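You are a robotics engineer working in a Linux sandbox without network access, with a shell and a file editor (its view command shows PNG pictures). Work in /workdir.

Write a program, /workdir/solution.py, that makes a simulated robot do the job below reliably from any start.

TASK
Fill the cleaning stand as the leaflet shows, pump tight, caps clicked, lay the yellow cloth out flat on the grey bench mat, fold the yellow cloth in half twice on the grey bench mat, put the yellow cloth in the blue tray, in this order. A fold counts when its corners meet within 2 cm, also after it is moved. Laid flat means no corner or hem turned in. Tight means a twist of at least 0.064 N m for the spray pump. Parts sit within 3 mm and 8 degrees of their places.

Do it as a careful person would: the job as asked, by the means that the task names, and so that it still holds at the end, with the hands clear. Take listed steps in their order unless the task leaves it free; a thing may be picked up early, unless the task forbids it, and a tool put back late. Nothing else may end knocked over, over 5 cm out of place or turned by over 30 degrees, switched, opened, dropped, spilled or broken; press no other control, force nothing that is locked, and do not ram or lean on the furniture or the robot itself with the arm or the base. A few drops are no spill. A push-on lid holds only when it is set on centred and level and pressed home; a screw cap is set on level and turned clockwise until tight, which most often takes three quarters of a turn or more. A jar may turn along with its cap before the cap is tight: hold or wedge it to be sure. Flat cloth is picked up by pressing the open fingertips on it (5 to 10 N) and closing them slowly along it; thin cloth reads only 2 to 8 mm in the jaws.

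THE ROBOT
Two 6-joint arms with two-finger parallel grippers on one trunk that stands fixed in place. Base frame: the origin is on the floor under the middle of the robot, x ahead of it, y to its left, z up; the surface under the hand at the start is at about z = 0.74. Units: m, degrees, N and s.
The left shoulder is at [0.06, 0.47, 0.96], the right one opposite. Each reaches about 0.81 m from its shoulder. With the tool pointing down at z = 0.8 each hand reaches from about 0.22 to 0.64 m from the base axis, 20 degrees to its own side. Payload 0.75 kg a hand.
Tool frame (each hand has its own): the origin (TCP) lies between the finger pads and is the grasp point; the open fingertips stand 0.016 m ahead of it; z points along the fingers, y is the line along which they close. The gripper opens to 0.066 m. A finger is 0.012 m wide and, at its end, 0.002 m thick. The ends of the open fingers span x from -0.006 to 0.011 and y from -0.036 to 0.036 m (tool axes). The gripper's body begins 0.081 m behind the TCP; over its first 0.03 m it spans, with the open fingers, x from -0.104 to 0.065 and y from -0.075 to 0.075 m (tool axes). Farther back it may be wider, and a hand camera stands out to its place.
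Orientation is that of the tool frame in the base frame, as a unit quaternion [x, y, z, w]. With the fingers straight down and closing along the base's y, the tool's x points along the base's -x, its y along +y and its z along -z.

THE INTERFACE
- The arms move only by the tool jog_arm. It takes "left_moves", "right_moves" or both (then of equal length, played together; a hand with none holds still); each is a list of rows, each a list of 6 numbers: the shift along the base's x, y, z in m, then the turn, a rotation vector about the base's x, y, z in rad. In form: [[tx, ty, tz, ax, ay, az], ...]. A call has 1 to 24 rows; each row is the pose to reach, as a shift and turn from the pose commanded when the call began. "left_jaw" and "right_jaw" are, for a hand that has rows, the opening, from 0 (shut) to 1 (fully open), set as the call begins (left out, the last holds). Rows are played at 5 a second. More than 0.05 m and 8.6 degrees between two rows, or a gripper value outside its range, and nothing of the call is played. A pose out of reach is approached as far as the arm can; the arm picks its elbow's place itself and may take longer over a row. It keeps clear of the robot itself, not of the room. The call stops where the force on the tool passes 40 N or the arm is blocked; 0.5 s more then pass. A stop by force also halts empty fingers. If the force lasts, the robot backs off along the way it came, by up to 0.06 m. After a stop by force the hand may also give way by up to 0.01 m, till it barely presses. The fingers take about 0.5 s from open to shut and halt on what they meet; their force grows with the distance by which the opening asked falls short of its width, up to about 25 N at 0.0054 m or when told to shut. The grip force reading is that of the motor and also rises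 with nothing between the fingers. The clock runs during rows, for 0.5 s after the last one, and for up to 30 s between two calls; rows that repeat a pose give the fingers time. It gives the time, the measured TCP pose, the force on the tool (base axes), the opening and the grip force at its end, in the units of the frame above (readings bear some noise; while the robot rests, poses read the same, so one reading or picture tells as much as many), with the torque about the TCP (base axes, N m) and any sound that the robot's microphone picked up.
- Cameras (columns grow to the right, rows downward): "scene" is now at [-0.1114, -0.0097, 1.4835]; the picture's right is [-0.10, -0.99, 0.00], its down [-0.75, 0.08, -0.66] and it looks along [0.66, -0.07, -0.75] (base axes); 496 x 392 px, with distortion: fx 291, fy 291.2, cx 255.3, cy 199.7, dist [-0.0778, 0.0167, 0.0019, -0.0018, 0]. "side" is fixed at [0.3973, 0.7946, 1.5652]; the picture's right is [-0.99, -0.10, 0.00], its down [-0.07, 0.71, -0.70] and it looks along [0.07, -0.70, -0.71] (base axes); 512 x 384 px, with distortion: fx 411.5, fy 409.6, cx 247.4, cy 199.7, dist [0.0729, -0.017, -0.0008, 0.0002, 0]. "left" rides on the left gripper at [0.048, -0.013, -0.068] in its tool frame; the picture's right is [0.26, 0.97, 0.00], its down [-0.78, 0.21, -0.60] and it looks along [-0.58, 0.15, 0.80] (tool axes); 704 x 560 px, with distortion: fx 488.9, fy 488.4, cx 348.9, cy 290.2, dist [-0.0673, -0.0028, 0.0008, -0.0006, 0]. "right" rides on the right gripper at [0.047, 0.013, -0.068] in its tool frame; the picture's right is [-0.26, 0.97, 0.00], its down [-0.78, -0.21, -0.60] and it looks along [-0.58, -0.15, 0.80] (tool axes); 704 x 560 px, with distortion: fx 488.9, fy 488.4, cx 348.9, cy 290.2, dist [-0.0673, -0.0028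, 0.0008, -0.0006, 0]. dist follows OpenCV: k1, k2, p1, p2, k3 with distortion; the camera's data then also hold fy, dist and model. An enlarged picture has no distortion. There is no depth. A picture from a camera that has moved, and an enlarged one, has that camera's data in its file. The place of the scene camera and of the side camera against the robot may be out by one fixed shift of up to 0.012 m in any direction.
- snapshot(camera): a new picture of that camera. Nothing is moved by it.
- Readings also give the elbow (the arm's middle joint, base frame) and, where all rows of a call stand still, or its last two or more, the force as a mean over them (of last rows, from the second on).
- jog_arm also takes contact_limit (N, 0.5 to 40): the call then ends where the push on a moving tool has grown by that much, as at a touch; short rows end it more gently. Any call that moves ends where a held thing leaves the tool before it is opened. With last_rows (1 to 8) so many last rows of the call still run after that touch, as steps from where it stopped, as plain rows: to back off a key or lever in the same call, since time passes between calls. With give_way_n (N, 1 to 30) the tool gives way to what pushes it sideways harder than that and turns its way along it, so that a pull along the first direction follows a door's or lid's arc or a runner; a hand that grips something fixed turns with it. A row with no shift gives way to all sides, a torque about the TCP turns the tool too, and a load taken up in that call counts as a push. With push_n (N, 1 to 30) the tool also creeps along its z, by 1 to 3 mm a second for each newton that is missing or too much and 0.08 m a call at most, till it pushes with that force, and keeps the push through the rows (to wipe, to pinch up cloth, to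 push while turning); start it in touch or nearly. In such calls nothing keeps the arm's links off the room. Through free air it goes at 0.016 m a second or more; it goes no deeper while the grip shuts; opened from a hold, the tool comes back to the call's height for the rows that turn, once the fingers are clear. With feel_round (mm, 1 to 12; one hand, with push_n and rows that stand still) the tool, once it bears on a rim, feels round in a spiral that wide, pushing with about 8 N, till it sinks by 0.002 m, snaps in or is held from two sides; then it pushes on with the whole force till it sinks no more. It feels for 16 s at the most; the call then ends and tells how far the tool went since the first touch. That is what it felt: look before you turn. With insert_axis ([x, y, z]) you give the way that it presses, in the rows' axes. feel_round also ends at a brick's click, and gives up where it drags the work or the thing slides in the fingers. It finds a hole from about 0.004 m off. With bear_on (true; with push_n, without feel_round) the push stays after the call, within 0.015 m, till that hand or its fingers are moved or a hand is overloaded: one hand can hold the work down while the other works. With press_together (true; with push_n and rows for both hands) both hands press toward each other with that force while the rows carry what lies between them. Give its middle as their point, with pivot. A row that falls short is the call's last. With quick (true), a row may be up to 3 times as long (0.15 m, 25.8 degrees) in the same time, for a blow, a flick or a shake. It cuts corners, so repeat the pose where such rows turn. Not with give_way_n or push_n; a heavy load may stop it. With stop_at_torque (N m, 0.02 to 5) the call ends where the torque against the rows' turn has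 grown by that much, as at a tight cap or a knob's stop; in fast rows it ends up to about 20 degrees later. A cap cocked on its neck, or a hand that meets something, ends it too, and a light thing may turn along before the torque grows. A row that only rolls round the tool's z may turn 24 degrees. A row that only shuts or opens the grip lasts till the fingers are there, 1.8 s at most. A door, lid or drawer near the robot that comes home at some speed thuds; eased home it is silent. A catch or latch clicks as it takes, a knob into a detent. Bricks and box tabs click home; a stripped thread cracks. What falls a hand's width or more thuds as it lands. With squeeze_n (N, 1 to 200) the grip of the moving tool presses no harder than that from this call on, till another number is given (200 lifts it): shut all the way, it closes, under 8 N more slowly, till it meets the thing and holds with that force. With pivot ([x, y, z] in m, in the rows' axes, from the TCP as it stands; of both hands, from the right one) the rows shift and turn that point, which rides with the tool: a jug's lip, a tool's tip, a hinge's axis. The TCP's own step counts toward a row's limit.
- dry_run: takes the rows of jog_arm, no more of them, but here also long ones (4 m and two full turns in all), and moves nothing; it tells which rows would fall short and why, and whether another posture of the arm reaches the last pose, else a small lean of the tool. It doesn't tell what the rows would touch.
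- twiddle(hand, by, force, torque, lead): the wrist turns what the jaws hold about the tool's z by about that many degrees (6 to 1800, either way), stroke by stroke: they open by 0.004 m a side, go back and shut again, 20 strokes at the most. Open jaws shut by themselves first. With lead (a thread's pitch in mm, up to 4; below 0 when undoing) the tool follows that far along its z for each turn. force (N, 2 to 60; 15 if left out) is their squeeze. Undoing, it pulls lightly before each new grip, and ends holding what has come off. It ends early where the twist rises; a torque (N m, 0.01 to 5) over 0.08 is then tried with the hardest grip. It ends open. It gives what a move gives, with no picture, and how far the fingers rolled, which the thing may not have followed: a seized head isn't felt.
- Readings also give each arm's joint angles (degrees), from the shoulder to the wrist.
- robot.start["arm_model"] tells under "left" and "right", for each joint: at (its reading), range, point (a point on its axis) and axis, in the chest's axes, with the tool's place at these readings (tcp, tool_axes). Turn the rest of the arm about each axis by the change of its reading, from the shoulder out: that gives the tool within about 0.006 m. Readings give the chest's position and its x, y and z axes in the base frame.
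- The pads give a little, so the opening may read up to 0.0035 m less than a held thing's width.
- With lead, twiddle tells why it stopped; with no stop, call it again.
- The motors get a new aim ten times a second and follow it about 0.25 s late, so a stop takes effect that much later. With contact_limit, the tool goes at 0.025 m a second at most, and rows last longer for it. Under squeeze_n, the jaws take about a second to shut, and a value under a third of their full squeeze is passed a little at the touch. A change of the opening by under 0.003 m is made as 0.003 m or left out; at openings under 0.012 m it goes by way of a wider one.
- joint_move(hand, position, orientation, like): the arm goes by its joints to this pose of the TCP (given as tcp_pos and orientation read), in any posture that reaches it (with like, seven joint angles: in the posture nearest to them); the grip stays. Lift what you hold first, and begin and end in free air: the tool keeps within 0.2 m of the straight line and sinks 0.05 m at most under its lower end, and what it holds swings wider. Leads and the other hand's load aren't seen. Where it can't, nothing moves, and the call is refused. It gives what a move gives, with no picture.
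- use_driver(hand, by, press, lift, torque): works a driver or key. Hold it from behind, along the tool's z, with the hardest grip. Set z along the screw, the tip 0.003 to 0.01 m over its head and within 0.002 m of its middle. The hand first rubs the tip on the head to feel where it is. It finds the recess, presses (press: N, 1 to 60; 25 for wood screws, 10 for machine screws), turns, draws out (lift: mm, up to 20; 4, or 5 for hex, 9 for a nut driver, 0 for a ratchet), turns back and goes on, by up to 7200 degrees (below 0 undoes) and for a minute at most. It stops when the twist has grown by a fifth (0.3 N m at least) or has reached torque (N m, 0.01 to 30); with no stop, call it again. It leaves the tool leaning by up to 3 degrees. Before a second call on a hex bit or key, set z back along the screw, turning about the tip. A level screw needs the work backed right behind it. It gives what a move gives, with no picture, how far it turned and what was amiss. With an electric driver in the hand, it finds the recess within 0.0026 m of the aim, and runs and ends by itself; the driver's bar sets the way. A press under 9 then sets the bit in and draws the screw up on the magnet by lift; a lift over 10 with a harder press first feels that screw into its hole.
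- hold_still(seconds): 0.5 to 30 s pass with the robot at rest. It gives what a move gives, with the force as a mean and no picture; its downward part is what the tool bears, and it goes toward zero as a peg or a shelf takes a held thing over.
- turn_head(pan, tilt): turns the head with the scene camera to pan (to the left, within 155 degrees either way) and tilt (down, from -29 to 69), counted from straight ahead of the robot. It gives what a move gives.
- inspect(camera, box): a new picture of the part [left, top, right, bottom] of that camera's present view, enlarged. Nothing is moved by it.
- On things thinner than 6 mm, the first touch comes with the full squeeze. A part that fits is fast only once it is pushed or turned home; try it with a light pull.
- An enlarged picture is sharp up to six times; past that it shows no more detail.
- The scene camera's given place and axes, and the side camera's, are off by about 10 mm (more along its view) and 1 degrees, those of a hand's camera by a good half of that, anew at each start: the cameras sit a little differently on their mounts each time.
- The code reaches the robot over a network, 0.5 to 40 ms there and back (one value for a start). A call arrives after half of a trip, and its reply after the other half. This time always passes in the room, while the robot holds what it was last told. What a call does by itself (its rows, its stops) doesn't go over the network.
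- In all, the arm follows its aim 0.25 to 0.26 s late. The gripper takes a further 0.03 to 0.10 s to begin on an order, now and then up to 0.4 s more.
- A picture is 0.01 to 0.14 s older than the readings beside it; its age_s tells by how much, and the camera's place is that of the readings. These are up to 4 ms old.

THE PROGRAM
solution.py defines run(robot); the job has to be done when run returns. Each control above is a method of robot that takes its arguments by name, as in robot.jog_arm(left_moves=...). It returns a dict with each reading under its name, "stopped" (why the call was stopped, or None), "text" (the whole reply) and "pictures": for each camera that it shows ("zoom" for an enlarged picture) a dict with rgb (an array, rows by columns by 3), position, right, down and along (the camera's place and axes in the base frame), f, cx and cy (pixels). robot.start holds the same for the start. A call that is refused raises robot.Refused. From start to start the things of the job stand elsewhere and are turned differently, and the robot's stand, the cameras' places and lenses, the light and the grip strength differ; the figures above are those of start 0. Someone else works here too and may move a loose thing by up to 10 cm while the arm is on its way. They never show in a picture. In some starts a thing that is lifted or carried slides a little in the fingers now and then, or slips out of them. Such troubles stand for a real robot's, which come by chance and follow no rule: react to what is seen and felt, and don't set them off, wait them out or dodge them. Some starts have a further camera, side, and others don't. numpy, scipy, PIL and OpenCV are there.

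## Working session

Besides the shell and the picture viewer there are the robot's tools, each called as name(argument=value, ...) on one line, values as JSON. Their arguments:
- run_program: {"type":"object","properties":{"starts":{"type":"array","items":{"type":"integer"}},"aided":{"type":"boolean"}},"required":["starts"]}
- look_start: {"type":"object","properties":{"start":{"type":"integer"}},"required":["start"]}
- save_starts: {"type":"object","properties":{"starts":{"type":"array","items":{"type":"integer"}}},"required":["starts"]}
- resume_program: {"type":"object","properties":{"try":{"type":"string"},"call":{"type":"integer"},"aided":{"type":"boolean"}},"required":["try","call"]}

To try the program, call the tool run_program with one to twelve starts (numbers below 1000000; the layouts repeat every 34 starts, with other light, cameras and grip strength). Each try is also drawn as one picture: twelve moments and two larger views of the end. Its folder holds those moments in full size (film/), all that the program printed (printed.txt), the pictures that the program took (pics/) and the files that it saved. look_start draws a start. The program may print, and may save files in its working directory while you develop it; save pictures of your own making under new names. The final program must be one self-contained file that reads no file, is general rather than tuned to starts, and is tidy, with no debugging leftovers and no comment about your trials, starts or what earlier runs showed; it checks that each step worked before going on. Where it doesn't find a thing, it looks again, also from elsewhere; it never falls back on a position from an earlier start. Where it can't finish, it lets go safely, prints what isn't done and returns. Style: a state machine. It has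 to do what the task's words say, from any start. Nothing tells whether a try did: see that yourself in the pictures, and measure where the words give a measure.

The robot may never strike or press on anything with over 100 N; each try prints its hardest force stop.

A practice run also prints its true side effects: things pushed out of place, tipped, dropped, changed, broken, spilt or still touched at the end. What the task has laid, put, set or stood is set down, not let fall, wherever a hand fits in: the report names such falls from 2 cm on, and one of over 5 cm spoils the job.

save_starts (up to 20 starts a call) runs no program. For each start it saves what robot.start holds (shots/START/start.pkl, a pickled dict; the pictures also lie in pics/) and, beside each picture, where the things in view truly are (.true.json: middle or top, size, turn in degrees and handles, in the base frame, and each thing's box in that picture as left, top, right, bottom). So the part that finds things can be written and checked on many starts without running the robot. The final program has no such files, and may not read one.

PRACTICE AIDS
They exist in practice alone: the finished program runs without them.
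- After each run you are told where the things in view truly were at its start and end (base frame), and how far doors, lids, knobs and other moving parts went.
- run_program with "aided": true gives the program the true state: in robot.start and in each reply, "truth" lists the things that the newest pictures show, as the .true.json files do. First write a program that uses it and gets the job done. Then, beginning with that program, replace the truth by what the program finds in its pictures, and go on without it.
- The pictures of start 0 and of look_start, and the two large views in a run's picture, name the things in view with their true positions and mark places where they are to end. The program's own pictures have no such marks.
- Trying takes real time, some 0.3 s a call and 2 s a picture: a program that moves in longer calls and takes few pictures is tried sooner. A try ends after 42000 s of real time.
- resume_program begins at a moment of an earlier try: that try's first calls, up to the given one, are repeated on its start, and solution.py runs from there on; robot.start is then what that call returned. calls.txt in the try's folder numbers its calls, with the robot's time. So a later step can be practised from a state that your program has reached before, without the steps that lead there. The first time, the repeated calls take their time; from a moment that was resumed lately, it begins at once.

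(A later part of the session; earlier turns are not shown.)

View /tmp/m.png

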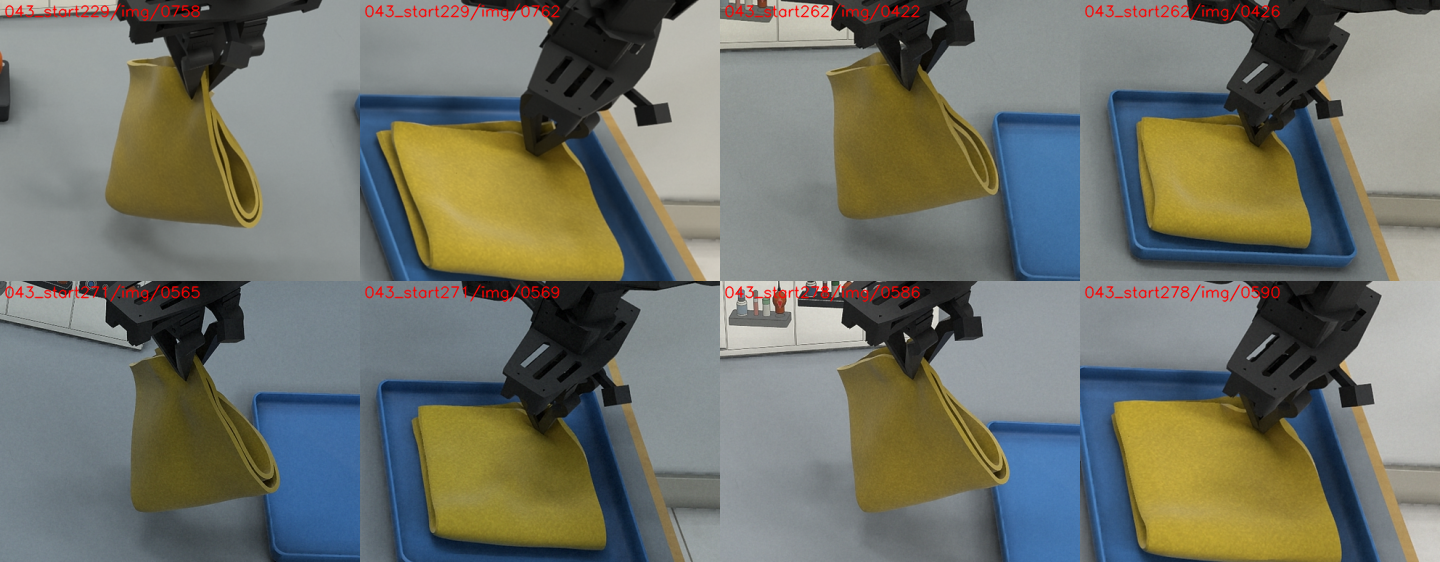

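```bash
cd /workdir; ls; wc -l parts/*; cat parts/p85_cloth.py
```

```text
dev
out
parts
parts_013
parts_014
parts_015
parts_016
parts_017
parts_020
parts_021
parts_024
parts_028
parts_036
parts_043
pics
runs
shots
solution.py
start0
   210 parts/p00_base.py
    66 parts/p10_kin.py
    82 parts/p20_body.py
   179 parts/p30_calib.py
    61 parts/p31_fingers.py
   206 parts/p40_arm.py
   258 parts/p50_shapes.py
   151 parts/p55_things.py
   197 parts/p60_see.py
   221 parts/p65_bench.py
   151 parts/p70_plan.py
    41 parts/p72_mover.py
   367 parts/p75_stand.py
   179 parts/p80_outline.py
   716 parts/p85_cloth.py
   225 parts/p90_job.py
  3310 total
# ---------------------------------------------------------------- holding the cloth

TIP = Pose(FINGERTIP, np.eye(3))
PEEK = Pose([0.028, 0, -0.09], np.eye(3))
# How far a hand with the cloth in it may lean outward from its shoulder and sideways, the least first.
LEANS = sorted(itertools.product(np.arange(-24, 77, 4) * DEG, np.arange(-32, 33, 8) * DEG),
               key=lambda lean: np.hypot(lean[0], 1.5 * lean[1]))
SIDE = {"left": 1, "right": -1}
AHEAD, LEFT = np.eye(3)[:2]
LEAST_GAP, GOOD_GAP = 0.036, 0.06  # between the two arms
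PINCH_STEP = {1: 0.003, 2: 0.0105, 4: 0.015}  # by how much the finger on so many layers stands higher than the one beside them


def cheapest(planner, options):
    """The plan, without its cost, for the best of the options; the planner raises Trouble where it finds none."""
    plans = []
    for option in options:
        with suppress(Trouble):
            plans.append(planner(*option))
    if not plans:
        raise Trouble("the cloth is out of reach")
    return min(plans, key=lambda plan: plan[0])[1:]


def gap_between(points, others):
    return min(cKDTree(points).query(others, distance_upper_bound=GOOD_GAP)[0].min(), GOOD_GAP)


def patch(corner, first, second):
    """Points all over the parallelogram that two sides span from a corner."""
    shares = np.linspace(0, 1, 16)
    return (corner + shares[:, None, None] * first + shares[:, None] * second).reshape(-1, 3)


class Pinch:
    """A hold on a hem: one fingertip starts a gap outside it, the other one a bite inside.

    With a gap below zero both start on the cloth, and take its top layer alone.
    """

    def __init__(self, hem, inward, bite, layers=1, gap=0.008):
        self.inward, self.layers, self.opening, self.step = inward, layers, bite + gap, PINCH_STEP[layers] * (gap > 0)
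        self.spot = at_height(hem + inward * (bite - self.opening / 2), TABLE + 0.005 * layers * (gap < 0))
        self.tool, self.yaw, self.pinned = None, 0.0, None
        self.flap, self.beside = bite, 0.0

    def tool_at(self, yaw, tilt):
        """The tool with its open fingertips down, the outer one lower by the cloth's thickness."""
        R = tool_down(yaw, tilt)
        R = turn(np.cross(self.closing(R), UP) * self.step / self.opening) @ R
        return Pose(at_height(self.spot - R @ FINGERTIP, self.spot[2] + fingertip_drop(R, self.opening)), R)

    def closing(self, R):
        """The way from the outer finger to the inner one."""
        return R[:, 1] * np.sign(R[:, 1] @ self.inward)

    def leaning(self, lean):
        """The tool's axes with its body that far over the cloth."""
        return turn(np.cross(UP, self.inward) * (self.step / self.opening + lean)) @ self.tool.R

    def shift(self, shift):
        self.spot, self.tool = self.spot + at_height(shift, 0), self.tool.shifted(at_height(shift, 0))


class Holder(Mover):
    """Takes hold of the cloth, carries it and lets it go."""

    def __init__(self, bench):
        super().__init__(bench)
        self.holding = []

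    def look(self, layers=1):
        """The cloth's whole outline, with the hands out of the way."""
        self.park()
        rough = Outline(self.cell.view("scene"))
        view = self.cell.view("scene", rough.points, 0.04)
        self.bench.mark_cloth([view])
        return Outline(view, layers)

    def tip(self, hand):
        return self.cell.arms[hand].pose * TIP

    def arms_gap(self, poses, width):
        """How far the arms keep from each other, truly or as the robot reckons it from its readings."""
        if len(poses) < 2:
            return np.inf
        read = {hand: forward(hand, self.cell.calibration.joints_for(hand, poses[hand])) for hand in HANDS}
        return min(gap_between(*(arm_skin(hand, both[hand], width) for hand in HANDS)) for both in (poses, read))

    def closing_room(self, tool, opening):
        """How far the line along which the fingertips close keeps from the things."""
        return self.bench.room(tool.world(FINGERTIP + np.outer(np.linspace(-0.5, 0.5, 9) * opening, LEFT)), ["cloth"]).min()

    def ways_to(self, hand, pinch, most_skew, end):
        """Costs, yaws and tool poses for a pinch, the plainest first; end is a place and a turn for the wrist to get to."""
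        ways = [(abs(tilt) + abs(skew) * 45 / max(most_skew, 45), bearing(pinch.inward) + (skew + flip) * DEG, tilt * DEG)
                for skew in range(-most_skew, most_skew + 1, 15) for flip in (-90, 90) for tilt in range(-30, 46, 5)]
        for cost, yaw, tilt in sorted(ways):
            tool = pinch.tool_at(yaw, tilt)
            if (all(within_reach(hand, pose, 20 * DEG) for pose in (tool, tool * PEEK))
                    and self.closing_room(tool, pinch.opening) > 0.012):
                first = inverse(hand, tool)[5]
                last = inverse(hand, Pose(end[0], tool_down(yaw + end[1])))[5] if end else first
                if max(abs(first), abs(last)) < 150 * DEG and abs(last - first) < np.pi:
                    room = self.bench.arm_room(hand, tool, pinch.opening, ["cloth"])
                    if room > 0.001 and self.bench.arm_room(hand, tool * PEEK, JAW_SPAN, ["cloth"]) > 0.008:
                        yield cost + posture_cost(hand, tool) + abs(last) / DEG / 10 + 15 * (room < 0.005), yaw, tool

    def plan_pinches(self, pinches, most_skew, ends=None):
        """Give the pinches the best tool poses that go together; returns what they cost."""
        ways = [[(*way, arm_skin(hand, way[2], pinch.opening)) for way in itertools.islice(
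            self.ways_to(hand, pinch, most_skew, ends and ends[hand]), 8 if len(pinches) == 1 else 60)]
            for hand, pinch in pinches.items()]
        best = np.inf, None
        for choice in sorted(itertools.product(*ways), key=lambda choice: sum(way[0] for way in choice)):
            cost = sum(way[0] for way in choice)
            if cost < best[0] and (len(choice) == 1 or gap_between(choice[0][3], choice[1][3]) > LEAST_GAP):
                gap = min(self.arms_gap({hand: way[2] * back for hand, way in zip(pinches, choice)}, width)
                          for back, width in ((UNTURNED, 0.045), (PEEK, JAW_SPAN)))
                cost += 1.5 * max(GOOD_GAP - gap, 0) / MM
                best = (cost, choice) if gap > LEAST_GAP and cost < best[0] else best
        if not best[1]:
            raise Trouble("the cloth is out of reach")
        for pinch, way in zip(pinches.values(), best[1]):
            pinch.yaw, pinch.tool = way[1:3]
        return best[0]

    def held_at(self, hand, tip, R):
        """The tool with its fingertips there that leans least from R, within reach and clear of the things."""
        outward = unit(at_height(tip - SHOULDER[hand], 0))
        for out, aside in LEANS:
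            pose = Pose(tip, turn(np.cross(outward, UP) * out + outward * aside) @ R) * TIP.inverse()
            roll, pitch = inverse(hand, pose)[3:5]
            if (within_reach(hand, pose, 22 * DEG) and abs(roll) < 70 * DEG and 23 * DEG < pitch < 116 * DEG
                    and self.bench.arm_room(hand, pose, 0.025, ["cloth"]) > 0.003):
                return pose
        raise Trouble(f"the {hand} hand cannot hold the cloth where it has to")

    def shifted_hold(self, hand, shift):
        """The tool with its fingertips shifted from where they are, or as near to that as the arm gets."""
        tip = self.tip(hand).shifted(shift)
        try:
            return self.held_at(hand, tip.p, tip.R)
        except Trouble:
            return pulled_in(hand, tip * TIP.inverse())

    def posed(self, pinches, tips, turning=0.0, lean=None):
        """Tool poses that have the pinched spots at these places, turned by that much; two hands lean apart.

        The hands are upright; with a lean over the cloth, they keep the sideways lean of the pinch instead.
        """
        middle = np.mean(list(tips.values()), 0)
        axes = {hand: tool_down(pinch.yaw) if lean is None else pinch.leaning(lean) for hand, pinch in pinches.items()}
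        for apart in (12, 24, 36) if lean is None else (0, 8, 16):
            poses = {hand: self.held_at(hand, tips[hand], turn(np.cross(unit(middle - tips[hand]), UP) * apart * DEG)
                                        @ rot_z(turning) @ R) for hand, R in axes.items()}
            if self.arms_gap(poses, 0.02) > LEAST_GAP:
                return poses
        raise Trouble("the hands would come too near each other")

    def sweep(self, waypoints, step=0.03):
        """Lead the fingertips straight from one set of tool poses to the next, and check that they keep the cloth."""
        if not waypoints:
            return
        arms = self.cell.arms
        paths = {hand: [arms[hand].pose] for hand in waypoints[0]}
        for poses in waypoints:
            legs = {hand: (path[-1] * TIP, poses[hand] * TIP) for hand, path in paths.items()}
            shares = max((eased(start.offset_to(end), step) for start, end in legs.values()), key=len)
            for hand, (start, end) in legs.items():
                paths[hand] += [start.toward(end, share) * TIP.inverse() for share in shares]
        self.cell.follow({hand: path[1:] for hand, path in paths.items()})
        note("  swept", [(hand, (arms[hand].pose.p - path[-1].p) * 1e3, arms[hand].width) for hand, path in paths.items()])
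        if any(arms[hand].width < 0.0008 for hand in self.holding):
            raise Trouble("the cloth has slipped out of the fingers")

    def peek(self, pinches):
        """Go above the pinches with open fingers; returns the outline that each hand's camera sees."""
        self.park(set(HANDS) - set(pinches))
        self.travel({hand: pinch.tool * PEEK for hand, pinch in pinches.items()}, JAW_SPAN)
        return {hand: Outline(self.cell.view(hand), pinch.layers) for hand, pinch in pinches.items()}

    def touch(self, pinches):
        """Set the open fingertips down on the cloth, and press."""
        if min(self.closing_room(pinch.tool, pinch.opening) for pinch in pinches.values()) < 0.008:
            raise Trouble("the fingers would catch more than the cloth")
        above = {z: {hand: pinch.tool.shifted(UP * z * MM) for hand, pinch in pinches.items()} for z in (70, 20, 1)}
        self.cell.move_both(above[70], 0.03, {hand: pinch.opening for hand, pinch in pinches.items()}, squeeze_n=200)
        self.sweep([above[20]], 0.02)
        self.sweep([above[1]], 0.008)
        self.press_down(pinches)

    def take(self, pinches):
        """Press the open fingertips on the cloth, close them along it and lift it a little."""
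        cell, arms = self.cell, self.cell.arms
        self.touch(pinches)
        for hand, pinch in pinches.items():
            pinch.pinned = self.tip(hand).p + pinch.closing(arms[hand].pose.R) * arms[hand].width / 2
        self.holding = list(pinches)
        for share in (0.65, 0.3, 0):
            cell.grip({hand: pinch.opening * share for hand, pinch in pinches.items()}, 1 if share else 2)
        note("  pinched", [(hand, (arms[hand].pose.p - pinches[hand].tool.p) * 1e3, arms[hand].width) for hand in pinches])
        self.sweep([{hand: pinch.tool.shifted(UP * 0.035) for hand, pinch in pinches.items()}], 0.015)
        for hand in pinches:
            if not arms[hand].anchored:
                cell.anchor(hand, arms[hand].pose.shifted(UP * 0.015))
        probe("taken")

    def press_down(self, pinches):
        """Push harder, a few newtons at a time, till the fingertips are down and sink no more."""
        arms, pressing = self.cell.arms, list(pinches)
        for _ in range(4):
            before = {hand: arms[hand].pose.p[2] for hand in pressing}
            self.cell.play({hand: [arms[hand].aim + arms[hand].pushing(-UP * 4)] for hand in pressing})
            note("  press", [(hand, (arms[hand].pose.p - pinches[hand].tool.p) * 1e3, arms[hand].force) for hand in pressing])
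            pressing = [hand for hand in pressing if arms[hand].force[2] < 12
                        and not before[hand] - 0.0015 < arms[hand].pose.p[2] < pinches[hand].tool.p[2] + 0.002]
            if not pressing:
                break

    def let_go(self, outward=np.zeros(3)):
        """Open the fingers, ease them off the held hem that way, and open them wide before they rise."""
        hands, self.holding = self.holding, []
        for wider, shift in ((0.024, outward * 0.006 + UP * 0.014), (0.022, UP * 0.055)):
            self.cell.grip({hand: self.cell.arms[hand].width + wider for hand in hands}, 2, squeeze_n=200)
            self.sweep([{hand: self.shifted_hold(hand, shift) for hand in hands}], 0.02)

    def put_down(self):
        """Lower whatever is held of the cloth, and let go of it."""
        hands, self.holding = [hand for hand in self.holding if self.cell.arms[hand].width > 0.0008], []
        if hands:
            self.sweep([{hand: self.shifted_hold(hand, UP * (TABLE + 0.03 - self.tip(hand).p[2])) for hand in hands}])
            self.holding = hands
            self.let_go()


# ---------------------------------------------------------------- spreading the cloth

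BITE, BESIDE = 0.035, 0.016
HANGING, HALF_HEM = CLOTH_SIDE - BITE, 0.13
NEAREST_HEM = PLATFORM_EDGE[0] + 0.085  # nearer to the robot than this, the hands cannot take a hem square
# The way of a single held corner, from the work place: high enough for the cloth to hang free, then down to its near left.
TRAIL = np.array([[0.15, 0, 0.42], [0.24, -0.12, 0.4], [0.18, -0.05, 0.27], [0.035, 0.125, 0.014]])


def turning_to_square(left, right):
    """How far two corners have to be turned to lie side by side."""
    return wrap(np.pi / 2 - bearing(left.place - right.place))


def laying_line(start, end, hanging):
    """Distances along the table and heights through which a hanging cloth is laid down taut, with a drag at first."""
    slack = max(start - end - hanging - 0.02, 0)
    return [(start, hanging + 0.002), (start - 0.028, hanging - 0.01), (start - slack - 0.06, hanging - 0.04),
            (end + 0.06, 0.06), (end, 0.014)]


class Spreader(Holder):
    """Gets the cloth flat by hanging it from two corners, or by drawing one corner out."""

    def __init__(self, bench):
        super().__init__(bench)
        self.chance = np.random.default_rng(0)
        self.best_area, self.vain_hangs, self.last_held = 0.0, 0, []

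    def near_edge(self):
        """How near to the robot the cloth may lie on the mat."""
< truncated lines 306-496 >
...ow high.
HALF_LAY = [(-0.012, HANGING + 0.01), (0.03, HANGING - 0.002), (0.06, HANGING - 0.014), (0.1, HANGING - 0.04), (0.19, 0.12)]
STRIP_MISSES = np.array([[10, -12, 0], [-8, 0, 0], [10, 12, 0]]) * MM
STACK_LENGTH, STACK_BITE = 0.143, 0.052


def folding_way(ends, layers):
    """The way in which the held side goes to meet these ends: to the right for the first fold, ahead for the second."""
    return np.cross(UP, unit(ends[1] - ends[0])) * (-1 if layers == 1 else 1)


class Folder(Spreader):
    """Folds the flat cloth corner to corner, and lays the folded cloth in the tray."""

    def __init__(self, bench):
        super().__init__(bench)
        self.open_sides, self.corner_lost = [-LEFT, AHEAD], False

    def near_pinches(self, quad, layers, ends=None):
        """Pinches for both hands by the corners of the quad's near side."""
        along, (bite, beside, gap) = unit(quad[1] - quad[0]), FOLD_PINCH[layers]
        pinches = {hand: Pinch(corner + along * SIDE[hand] * beside, np.cross(UP, along), bite, layers, gap)
                   for hand, corner in zip(HANDS, quad)}
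        self.plan_pinches(pinches, 15, ends)
        for hand, pinch in pinches.items():
            pinch.beside = SIDE[hand] * beside
        return pinches

    def strip_places(self):
        """The corners of strips that the first fold may leave, pointing ahead, the handiest first."""
        places, near, tray = [], self.near_edge(), self.bench.things["tray"]
        for x, y, skew in itertools.product({near, max(near, 0.28), max(near, 0.295)}, np.arange(-0.2, 0.01, 0.01),
                                            np.arange(-24, 1, 6) * DEG):
            ahead, left = heading(skew) * CLOTH_SIDE, heading(skew + np.pi / 2) * CLOTH_SIDE / 2
            corner = np.array([x + left[0] / 2, y, TABLE]) - left / 2
            covered = patch(corner - 0.1 * left, ahead, 1.4 * left)
            if tray.distance(covered + UP * 0.01).min() > 0.003:
                cost = self.crowding(covered) + 4 * abs(y + 0.08) + 0.8 * abs(skew) - 20 * x
                places.append((cost, corner + np.array([left, 0 * left, ahead, ahead + left])))
        return [quad for _, quad in sorted(places, key=lambda place: place[0])]

    def half_lay(self, pinches, ends, turning):
        """The way on which the cloth is hung up, turned, and laid down sideways to its middle from these ends on."""
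        spots = np.array([pinch.spot for pinch in pinches.values()])
        half, start, left = (spots[0] - spots[1]) / 2, spots.mean(0), np.cross(UP, unit(ends[1] - ends[0]))
        hung = start + AHEAD * 0.11
        stations = [(start + AHEAD * 0.04, 0.13, 0), (hung, HANGING + 0.03, 0)]
        over = ends.mean(0) + left * HALF_LAY[0][0]
        stations += [(hung + (over - hung) * share, HANGING + 0.045, share) for share in (1 / 3, 2 / 3, 1)]
        stations += [(ends.mean(0) + left * back, z, 1) for back, z in HALF_LAY]
        return [self.posed(pinches, {hand: at_height(middle + rot_z(turning * share) @ half * SIDE[hand] * 0.99, TABLE + z)
                                     for hand in HANDS}, turning * share) for middle, z, share in stations]

    def plan_first_fold(self, quad):
        """Pinches on the near hem, the way on which the far half is then laid down sideways, and where it ends.

        The strip never lands just where it is meant to, so a place is sought that can be missed by a little.
        """
        strips, pinches_for = self.strip_places()[:60], {}
        for misses, strip in itertools.product((STRIP_MISSES, STRIP_MISSES[:1] * 0), strips):
            ends = strip[1:3]
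            turning = round(wrap(bearing(ends[1] - ends[0]) - bearing(quad[1] - quad[0])), 3)
            with suppress(Trouble):
                pinches = pinches_for[turning] = pinches_for.get(turning) or self.near_pinches(
                    quad, 1, {hand: (end, turning) for hand, end in zip(HANDS, ends)})
                for miss, back in itertools.product(misses, (0, 0.06, 0.125)):
                    self.short_of(pinches, ends + miss, back, 0)
                waypoints = self.half_lay(pinches, ends, turning)
                for miss in misses[:2]:
                    self.plan_second_fold(strip + miss)
                return pinches, waypoints, ends
        raise Trouble("there is no room to fold the cloth")

    def plan_second_fold(self, quad):
        """Pinches on the strip's near end, the way on which they draw it nearer, and where its far end then is."""
        pinches = self.near_pinches(quad, 2, {hand: (corner + AHEAD * 0.1, 0) for hand, corner in zip(HANDS, quad)})
        spots, ahead = np.mean([pinch.spot for pinch in pinches.values()], 0), unit(quad[2:].mean(0) - quad[:2].mean(0))
        shift = ahead * min(0.01, self.near_edge() + 0.01 - spots[0])

        def held(offset, lean):
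            return self.posed(pinches, {hand: pinch.spot + shift + offset for hand, pinch in pinches.items()}, lean=lean)

        held(ahead * 0.135 + UP * 0.02, FLAP_LEAN)  # the landing has to be within reach too
        return pinches, [held(UP * 0.17, -FLAP_LEAN)], quad[[3, 2]] + shift - ahead * 0.118

    def sight_corner(self, outline, pinch, place, inward):
        """The corner that a pinch belongs to, as the hand's camera sees it; the pinch is moved along with it."""
        (seen,), hems = square_corners([outline], place[None], [inward], 0.025, 0.05)
        note("  corner", hems, (seen - place) * 1e3)
        if hems < 2:
            raise Trouble("the cloth is not where it was")
        pinch.shift(seen - place)
        return seen

    def sight_corners(self, corners, inwards, reach, layers, cameras):
        """Where corners of the part that lies on the table are, as far as these cameras see them."""
        outlines = []
        for camera in cameras:
            view = self.cell.view(camera, corners if camera == "scene" else None, 0.08)
            with suppress(Trouble):
                outlines.append(Outline(view, layers))
        seen, _ = square_corners(outlines, corners, inwards, reach, 0.01 + 0.03 * layers)
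        note("  ends", _, (seen - corners)[:, :2] * 1e3)
        probe("ends", seen)
        return seen

    def take_corners(self, quad, pinches):
        """Take the near side, and note how far from its corners each hand holds it; returns the side's length."""
        along, inward = unit(quad[1] - quad[0]), pinches["left"].inward
        corners = [self.sight_corner(near, pinches[hand], corner, unit(inward + along * SIDE[hand]))
                   for (hand, near), corner in zip(self.peek(pinches).items(), quad)]
        probe("corners", corners)
        self.take(pinches)
        for pinch, corner in zip(pinches.values(), corners):
            pinch.flap, pinch.beside = (pinch.pinned - corner) @ inward, (pinch.pinned - corner) @ along
        note("  flaps", {h: (p.flap * 1e3, p.beside * 1e3, self.cell.arms[h].width * 1e3) for h, p in pinches.items()})
        return length(corners[1] - corners[0])

    def short_of(self, pinches, ends, back, drag):
        """Tool poses that far short of those from which the held corners drop onto the ends; higher after a drag."""
        layers, along = pinches["left"].layers, unit(ends[1] - ends[0])
        height = 0.021 + 2 * layers * LAYER + max(back + drag - LEVEL_RUN[layers], 0) * (back > 0)
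        axes = np.array([along, folding_way(ends, layers)])
        tips = {hand: at_height(end + np.add(AIM_PAST[layers][hand], [pinch.beside, -pinch.flap - back]) @ axes,
                                TABLE + min(height, HIGHEST_HOLD))
                for (hand, pinch), end in zip(pinches.items(), ends)}
        turning = wrap(bearing(np.cross(UP, along)) - bearing(pinches["left"].inward))
        return self.posed(pinches, tips, turning, FLAP_LEAN if layers == 2 else None)

    def draw_over(self, pinches, ends, *backs, drag=0.0):
        self.sweep([self.short_of(pinches, ends, back, drag) for back in backs], 0.013)

    def land_sheet(self, pinches, ends):
        """Draw the held side over the lying half, sighting both of its corners on the way; returns them."""
        for reach, backs in ((0.07, [0.125]), (0.025, [0.08, 0.05, 0.028, 0.012, 0])):
            along, way = unit(ends[1] - ends[0]), folding_way(ends, 1)
            ends = self.sight_corners(ends, [unit(along - way), unit(-along - way)], reach, 1, ("scene", *HANDS))
            self.draw_over(pinches, ends, *backs)
        return ends

    def land_strip(self, pinches, ends, width):
        """Draw the held end over the lying half, and again and farther while that half is too long; returns its ends.

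        Only the right end has corners. Under the held end, the right hand's camera alone can tell where they are.
        """
        way = pinches["right"].inward
        left = np.cross(UP, way)

        def sighted(reach):
            return self.sight_corners(ends[1:], [unit(left - way)], reach, 2, ["right"])[0] - ends[1]

        end = self.sight_corners(ends, [unit(-left - way), unit(left - way)], 0.03, 2, ["scene", "right"])[1]
        ends, farther = np.array([end + left * width, end]) - way * 0.004, 0.0
        self.draw_over(pinches, ends, 0.11)
        for backs in ([0.08, 0.05, 0.028], [0.012, 0]):
            ends = ends + sighted(0.016)
            self.draw_over(pinches, ends, *backs)
        for _ in range(2):
            end = ends[1] + way * (sighted(0.016) @ way)
            view = self.cell.view("scene", [end, end + left * 0.07 - way * STACK_LENGTH], 0.06)
            lying = Outline(view, 4).length_from(end, -way, left)
            short = min(1.3 * (lying - STACK_LENGTH), 0.016) if lying else (end - ends[1]) @ way - farther
            note("  lying", lying, short * 1e3)
            probe("lying", [*end, lying or 0])
            if short < 0.004:
                break
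            farther += short
            self.draw_over(pinches, ends + way * farther, 0.04, 0.012, 0, drag=farther)
        return ends

    def fold(self, quad, pinches, waypoints, ends):
        """Take the near side along the waypoints, and lay it down so that the corners meet."""
        layers = pinches["left"].layers
        self.best_area, self.last_held, self.corner_lost = 0.0, [], False
        note("  FOLD", layers, ends)
        width = self.take_corners(quad, pinches)
        self.sweep(waypoints[:-len(HALF_LAY)], 0.025)
        self.sweep(waypoints[-len(HALF_LAY):], 0.015)
        ends = self.land_sheet(pinches, ends) if layers == 1 else self.land_strip(pinches, ends, width)
        probe("folded", (pinches, ends))
        self.open_sides[layers - 1] = folding_way(ends, layers)
        self.let_go(self.open_sides[layers - 1])
        probe("released")

    def open_corner(self, quad):
        """The corner of the folded cloth at which its four corners lie."""
        return quad[(quad @ sum(self.open_sides)).argmax()]

    def side_view(self, corner, outward):
        """A picture of a corner from outside and a little above, by the right hand's camera; None if it cannot get there."""
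        for rise, skew in itertools.product(np.array([33, 45]) * DEG, sorted(np.arange(-60, 61, 15) * DEG, key=abs)):
            place = corner + (outward * np.cos(rise) + UP * np.sin(rise)) * 0.085
            pose = looking_at("right", place, bearing(-outward) + skew, corner)
            if within_reach("right", pose, 20 * DEG) and self.bench.arm_room("right", pose, JAW_SPAN, ["cloth"]) > 0.008:
                self.travel({"right": pose}, JAW_SPAN)
                return self.cell.view("right")
        return None

    def corner_gap(self, outline):
        """How far the corners of the folded cloth are from meeting, at the worst that can be seen."""
        quad, gaps = outline.quad(), [0.0]
        ends = sorted(quad[np.argsort(quad @ self.open_sides[0])[2:]], key=lambda end: -end @ self.open_sides[1])
        for corner, other in itertools.islice(itertools.permutations(ends), 4 // outline.layers):
            way = unit(corner - other)
            view = self.side_view(corner, np.cross(UP, way) * np.sign(np.cross(UP, way) @ self.open_sides[0]))
            if view:
                gaps.append(hem_gap(view, corner, way, outline.layers))
                probe("inspected", [*corner, *way, outline.layers, gaps[-1]])
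        note("  gaps", np.array(gaps) * 1e3)
        return max(gaps)

    def unfold(self, outline):
        """Lift the folded cloth by a corner of its top layer, so that it falls open, and lay it down at the work place."""
        quad = outline.quad()
        corner = self.open_corner(quad)
        pinch = Pinch(corner, unit(quad.mean(0) - corner), 0.068, outline.layers, -0.026)
        _, pinches, waypoints = self.plan_trail("right", self.work_place(), pinch, 90)
        self.peek(pinches)
        self.take(pinches)
        self.sweep(waypoints[:1], 0.02)
        self.sweep(waypoints[1:])
        self.let_go(-AHEAD)

    def pat(self, outline):
        """Press down the top layer's corner, which a pinch leaves curled up."""
        side, way = self.open_sides
        pinch = Pinch(self.open_corner(outline.quad()) - way * 0.033, -side, 0.034, 4, -0.012)
        self.plan_pinches({"right": pinch}, 90)
        self.travel({"right": pinch.tool.shifted(UP * 0.07)}, pinch.opening)
        self.touch({"right": pinch})
        self.sweep([{"right": pinch.tool.shifted(UP * 0.05)}], 0.015)

    def move_stack(self, outline, goal):
        """Lift the folded cloth by its four corners and lay it down along a diagonal of the goal's axes."""
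        quad = outline.quad()
        corner = self.open_corner(quad)
        inward, diagonal = unit(quad.mean(0) - corner), 2 * length(quad.mean(0) - corner)
        way = max((goal.R @ heading(angle * DEG) for angle in range(45, 360, 90)), key=lambda way: -way @ inward)
        turning = wrap(bearing(-way) - bearing(inward))
        pinch = Pinch(corner, inward, STACK_BITE, 4)
        pinches, hanging = {"right": pinch}, diagonal - STACK_BITE
        self.plan_pinches(pinches, 15, {"right": (goal.p, turning)})
        waypoints = [self.posed(pinches, {"right": pinch.spot + inward * 0.03 + UP * (hanging + 0.05)})]
        line = [(0.125, hanging + 0.04)] + laying_line(0.125, STACK_BITE - 0.01 - diagonal / 2, hanging)
        waypoints += [self.posed(pinches, {"right": goal.p - way * back + UP * (z + 0.016)}, turning) for back, z in line]
        self.sight_corner(self.peek(pinches)["right"], pinch, corner, inward)
        self.take(pinches)
        thickness = self.cell.arms["right"].width
        self.sweep(waypoints[:1], 0.015)
        probe("stack up")
        self.sweep(waypoints[1:2], 0.02)
        self.sweep(waypoints[2:], 0.012)
        probe("stack down")
        self.corner_lost = self.cell.arms["right"].width < thickness - 0.0011
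        self.let_go(way)
        probe("released")
        self.open_sides = [rot_z(turning) @ side for side in self.open_sides]
```

```bash
cd /workdir; cat parts/p90_job.py; cat dev/e21.py; cat dev/e_res.py; cat dev/resumes.json
```

```text
# ---------------------------------------------------------------- the state machine

STEPS = [("mount", "spray bottle"), ("mount", "spray pump"), ("tighten", "spray pump"), ("mount", "blue cap"),
         ("click", "blue cap"), ("mount", "dust brush"), ("mount", "swab tube"), ("mount", "green cap"),
         ("click", "green cap"), ("mount", "dust blower")]
CLOTH_STEPS = ["lay the cloth out flat", "fold the cloth", "fold the cloth again", "put the cloth in the tray"]
MOST_TRIES = {"survey": 3, "mount": 11, "tighten": 14, "click": 3, "spread": 70, "fold": 30, "unfold": 10, "stow": 12,
              "recover": 60}
WIDEST_GAP = 0.02  # between corners that are to meet


def folds_shown(outline):
    """How many neat folds the cloth has by its outline, or None if it has no neat shape."""
    quad = outline.quad()
    sides, fill = sides_of(quad), outline.area / area_of(quad)
    note("  SHAPE", sides * 1e3, length(quad[:2] - quad[2:]) * 1e3, "fill %.3f area %.3f" % (fill, outline.area / 0.09),
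         [round(c.quality, 1) for c in outline.corners])
    short, long = sides[::2], sides[1::2]
    square = all(corner_near([outline], point, unit(quad.mean(0) - point), 0.012, 0.5) is not None for point in quad)
    level = np.ptp(length(quad[:2] - quad[2:])) < 0.02  # a raised corner seems to lie farther off
    if square and level and outline.area > 0.93 * CLOTH_SIDE ** 2 and sides.min() > 0.281 and sides.max() < 0.32:
        return 0
    if fill > 0.9 and long.min() > 0.27 and long.max() < 0.325 and short.min() > 0.12 and short.max() < 0.175:
        return 1
    if fill > 0.88 and sides.min() > 0.115 and sides.max() < 0.185:
        return 2
    return None


class Job:
    """Each state does one thing, checks it and returns the next state; any trouble leads to recover."""

    def __init__(self, robot):
        self.cell = Cell(robot)
        self.bench = Bench(self.cell)
        self.fitter, self.folder = Fitter(self.bench), Folder(self.bench)
        self.tries, self.fastened = Counter(), set()
        self.name, self.transfer, self.outline = None, None, None
        self.searches, self.folds_made, self.cloth_done, self.corners_meet = 0, 0, 0, True
        self.resume = self.survey

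    def run(self):
        state = self.survey
        while state:
            try:
                note("STATE", state.__name__, self.name)
                state = state()
            except Exception as trouble:
                probe("error", trouble)
                note(f"Trouble in {state.__name__}: {trouble}.")
                state = self.recover if self.may_try("recover") else self.finish

    def may_try(self, action, name=None):
        self.tries[action, name] += 1
        return self.tries[action, name] <= MOST_TRIES[action]

    def is_done(self, action, name):
        return name in (self.bench.mounted if action == "mount" else self.fastened)

    def survey(self):
        if not self.may_try("survey"):
            return self.finish
        for hand in HANDS:
            self.cell.anchor(hand, PARKED[hand])
        self.bench.survey()
        probe("survey")
        self.resume = self.choose
        return self.choose

    def choose(self):
        """The first step at the stand that is still to be done and may still be tried."""
        self.fastened &= self.bench.mounted
        for action, name in STEPS:
            ready = self.bench.has_seat(name) if action == "mount" else name in self.bench.mounted
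            if ready and not self.is_done(action, name) and self.may_try(action, name):
                self.name = name
                return {"mount": self.fetch, "tighten": self.tighten, "click": self.click}[action]
        return self.review_stand

    def review_stand(self):
        """Go on to the cloth if, with the hands out of the way, all that was mounted still shows in its place."""
        mounted = set(self.bench.mounted)
        self.fitter.park()
        self.bench.refresh()
        if self.bench.mounted == mounted:
            self.resume = self.judge_cloth
        return self.resume

    def fetch(self):
        """Pick the part up; if that hand cannot mount it so, put it where it can be taken better."""
        fitter, bench = self.fitter, self.bench
        if self.name not in bench.things or self.tries["mount", self.name] % 4 == 0:
            return self.search
        fitter.planner.boldness = ramp(self.tries["mount", self.name], 2, 6)
        self.transfer, direct = fitter.plan(self.name)
        between = self.transfer.place.tool * self.transfer.grip.held
        fitter.pick(self.transfer)
        if direct:
            return self.mount
        fitter.set_down(self.transfer.place.tool, between)
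        return self.choose

    def search(self):
        """Look for a missing part with the hands' cameras, over another stretch of the mat each time."""
        self.fitter.park()
        self.bench.forget(self.name)
        self.searches += 1
        self.bench.refresh(self.bench.look_round(self.bench.mat_point(0.26, (0.65, 0.2, 0.45, 0.1)[self.searches % 4])))
        if self.name not in self.bench.things:
            raise Trouble(f"the {self.name} is not in sight")
        return self.choose

    def mount(self):
        fitter, name = self.fitter, self.name
        fitter.carry(self.transfer.place.tool.shifted(UP * (entry_of(name) + 0.025)))
        seat = fitter.insert(fitter.sight_seat, entry_of(name))
        fitter.let_go(self.transfer.grip.opening(0.009))
        fitter.check_mount(name, seat)
        probe("mounted", name)
        if name.endswith("cap") and "snap" in self.cell.heard:
            self.fastened.add(name)
        return self.choose

    def tighten(self):
        """The pump is tight when it sticks and looks to be down; if it looks a little high, it has to stick once more."""
        fitter = self.fitter
        stuck, share = fitter.tighten(), fitter.screwed_share()
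        note("  screwed", stuck, share)
        probe("mounted", self.name)
        if stuck and share > (0.45 if self.tries["stick", self.name] else 0.8):
            self.fastened.add(self.name)
        elif stuck:
            self.tries["stick", self.name], fitter.stuck = share > 0.45, 1.0
        return self.choose

    def click(self):
        fitter, name = self.fitter, self.name
        clicked = fitter.press_home(name)
        fitter.check_mount(name, self.bench.seat(name))
        probe("mounted", name)
        if clicked:
            self.fastened.add(name)
        return self.choose

    def judge_cloth(self):
        """Look how far the cloth has got; only folds that were made from the flat count."""
        outline = self.folder.look(2 ** self.folds_made)
        probe("judge")
        folds = folds_shown(outline)
        overhangs = not cell_values(self.bench.mat, outline.points + AHEAD * 0.012).all()
        if folds is None or folds > self.folds_made or folds == 0 and overhangs and self.tries["spread", None] < 10:
            self.cloth_done, self.folds_made, self.outline = 0, 0, Outline(outline.view)
            return self.spread if self.may_try("spread") else self.finish
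        self.cloth_done, self.folds_made, self.outline = max(folds, 1), folds, Outline(outline.view, 2 ** folds)
        return self.check_corners if folds else self.fold

    def check_corners(self):
        """A fold counts if its corners meet, at first with a margin for what the picture misses; else it is made anew."""
        folds, gap = self.folds_made, np.inf if self.folder.corner_lost else self.folder.corner_gap(self.outline)
        note(f"After fold {folds} the corners lie within {gap / MM:.0f} mm of each other.")
        if gap > WIDEST_GAP - 0.0025 * ramp(self.tries["unfold", None], 6, 2) and self.may_try("unfold"):
            return self.unfold
        in_tray = np.abs(self.bench.things["tray"].pose.local(self.outline.points)[:, :2]).max() < 0.107
        self.cloth_done, self.corners_meet = folds + 1 + (folds == 2 and in_tray), gap < WIDEST_GAP
        return (self.fold, self.stow, self.finish)[self.cloth_done - 2]

    def unfold(self):
        self.folder.unfold(self.outline)
        return self.judge_cloth

    def spread(self):
        if self.bench.things["tray"].distance(self.outline.points).min() < 0.02:
            self.bench.find_again("tray")
        self.folder.open_up(self.outline, boldness=min(0.1 * (self.tries["spread", None] - 1), 0.6))
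        return self.judge_cloth

    def fold(self):
        """Make the next fold; a cloth that lies where it cannot be folded is laid out anew."""
        if not self.may_try("fold"):
            return self.finish
        folder, quad = self.folder, self.outline.quad()
        try:
            plan = (folder.plan_first_fold if self.cloth_done == 1 else folder.plan_second_fold)(quad)
        except Trouble as trouble:
            note("  no plan", trouble)
            return self.unfold if self.folds_made and self.may_try("unfold") else self.spread
        self.folds_made = self.cloth_done
        folder.fold(quad, *plan)
        return self.judge_cloth

    def stow(self):
        if not self.may_try("stow"):
            return self.finish
        self.bench.find_again("tray")
        self.folder.move_stack(self.outline, self.bench.things["tray"].pose)
        self.folder.pat(self.folder.look(4))
        return self.judge_cloth

    def let_go_safely(self):
        with suppress(Trouble):
            self.folder.put_down()
        if self.fitter.load:
            self.fitter.put_back()
        for hand in HANDS:
            self.fitter.withdraw(hand)

    def recover(self):
        """Empty the hands, take them out of the way, and look where things are now."""
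        self.let_go_safely()
        if self.resume == self.choose:
            self.bench.refresh()
        return self.resume

    def finish(self):
        try:
            self.let_go_safely()
        except Trouble as trouble:
            note(f"The hands are not clear: {trouble}.")
        left = [f"{action} the {name}" for action, name in STEPS if not self.is_done(action, name)]
        left += CLOTH_STEPS[self.cloth_done:] + ["make the cloth's corners meet"] * (not self.corners_meet)
        note("Not done: " + ", ".join(left) + "." if left else "The job is done.")


def run(robot):
    Job(robot).run()
exec(open('/workdir/dev/e_res.py').read())
import json
def exp(robot):
    run,n,folds,code=json.load(open('/workdir/dev/resumes.json'))[str(S)]
    J=resumed(robot,run,n); J.folds_made=folds; t0=TAP.t; J.resume=J.survey=J.judge_cloth
    J.fastened={n for a,n in STEPS}
    MOST_TRIES.update(unfold=0,spread=0,fold=1,stow=1,recover=1); exec(code,globals())
    J.run()
exec(open('/workdir/dev/e_common.py').read())
exec(open('/workdir/dev/e_probe.py').read())
def resumed(robot,run,n):
    global JOB
    pics={c:robot.snapshot(camera=c) for c in ('left','right','scene')}
    robot.start=dict(robot.hold_still(seconds=0.5),pictures={c:r['pictures'][c] for c,r in pics.items()})
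    JOB=J=Job(robot); d='/workdir/runs/'+run; v=pickle.load(open(d+'/cal.pkl','rb')); pickle.dump(v,open('cal.pkl','wb'))
    restore(J.bench,d+'/state/%04d.pkl'%n); J.cell.calibration.rise=v[30:].sum()
    for h in HANDS: J.cell.anchor(h,PARKED[h])
    return J
def stack(tag,F,order=None):
    C=np.array(TAP.truth['yellow cloth']['own_corners']); o=np.argsort(C[:,2]) if order is None else order
    A=np.array([F.open_sides[1],F.open_sides[0]])*1e3; tip=F.tip('right').p
    print(tag,'B',(C[o[0]]*1e3).round(),'TIO-B',((C[o[1:]]-C[o[0]])@A.T).round().ravel(),'z',(C[o,2]*1e3-740).round(),'max %.0f'%(length((C[:,None]-C[None])[...,:2]).max()*1e3),'tip-B',((tip-C[o[0]])@A.T).round(),'%.0f'%(tip[2]*1e3-740))
    return o
{"98": ["028_start98", 374, 1, "W1=[(0,.04),(.008,.045),(.008,.045)];W2=[(0,.035),(.008,.04)]"], "45": ["028_start45", 416, 1, "W1=[(.008,.06),(.008,.035)];W2=[(.008,.05),(.008,.035)]"]}
```

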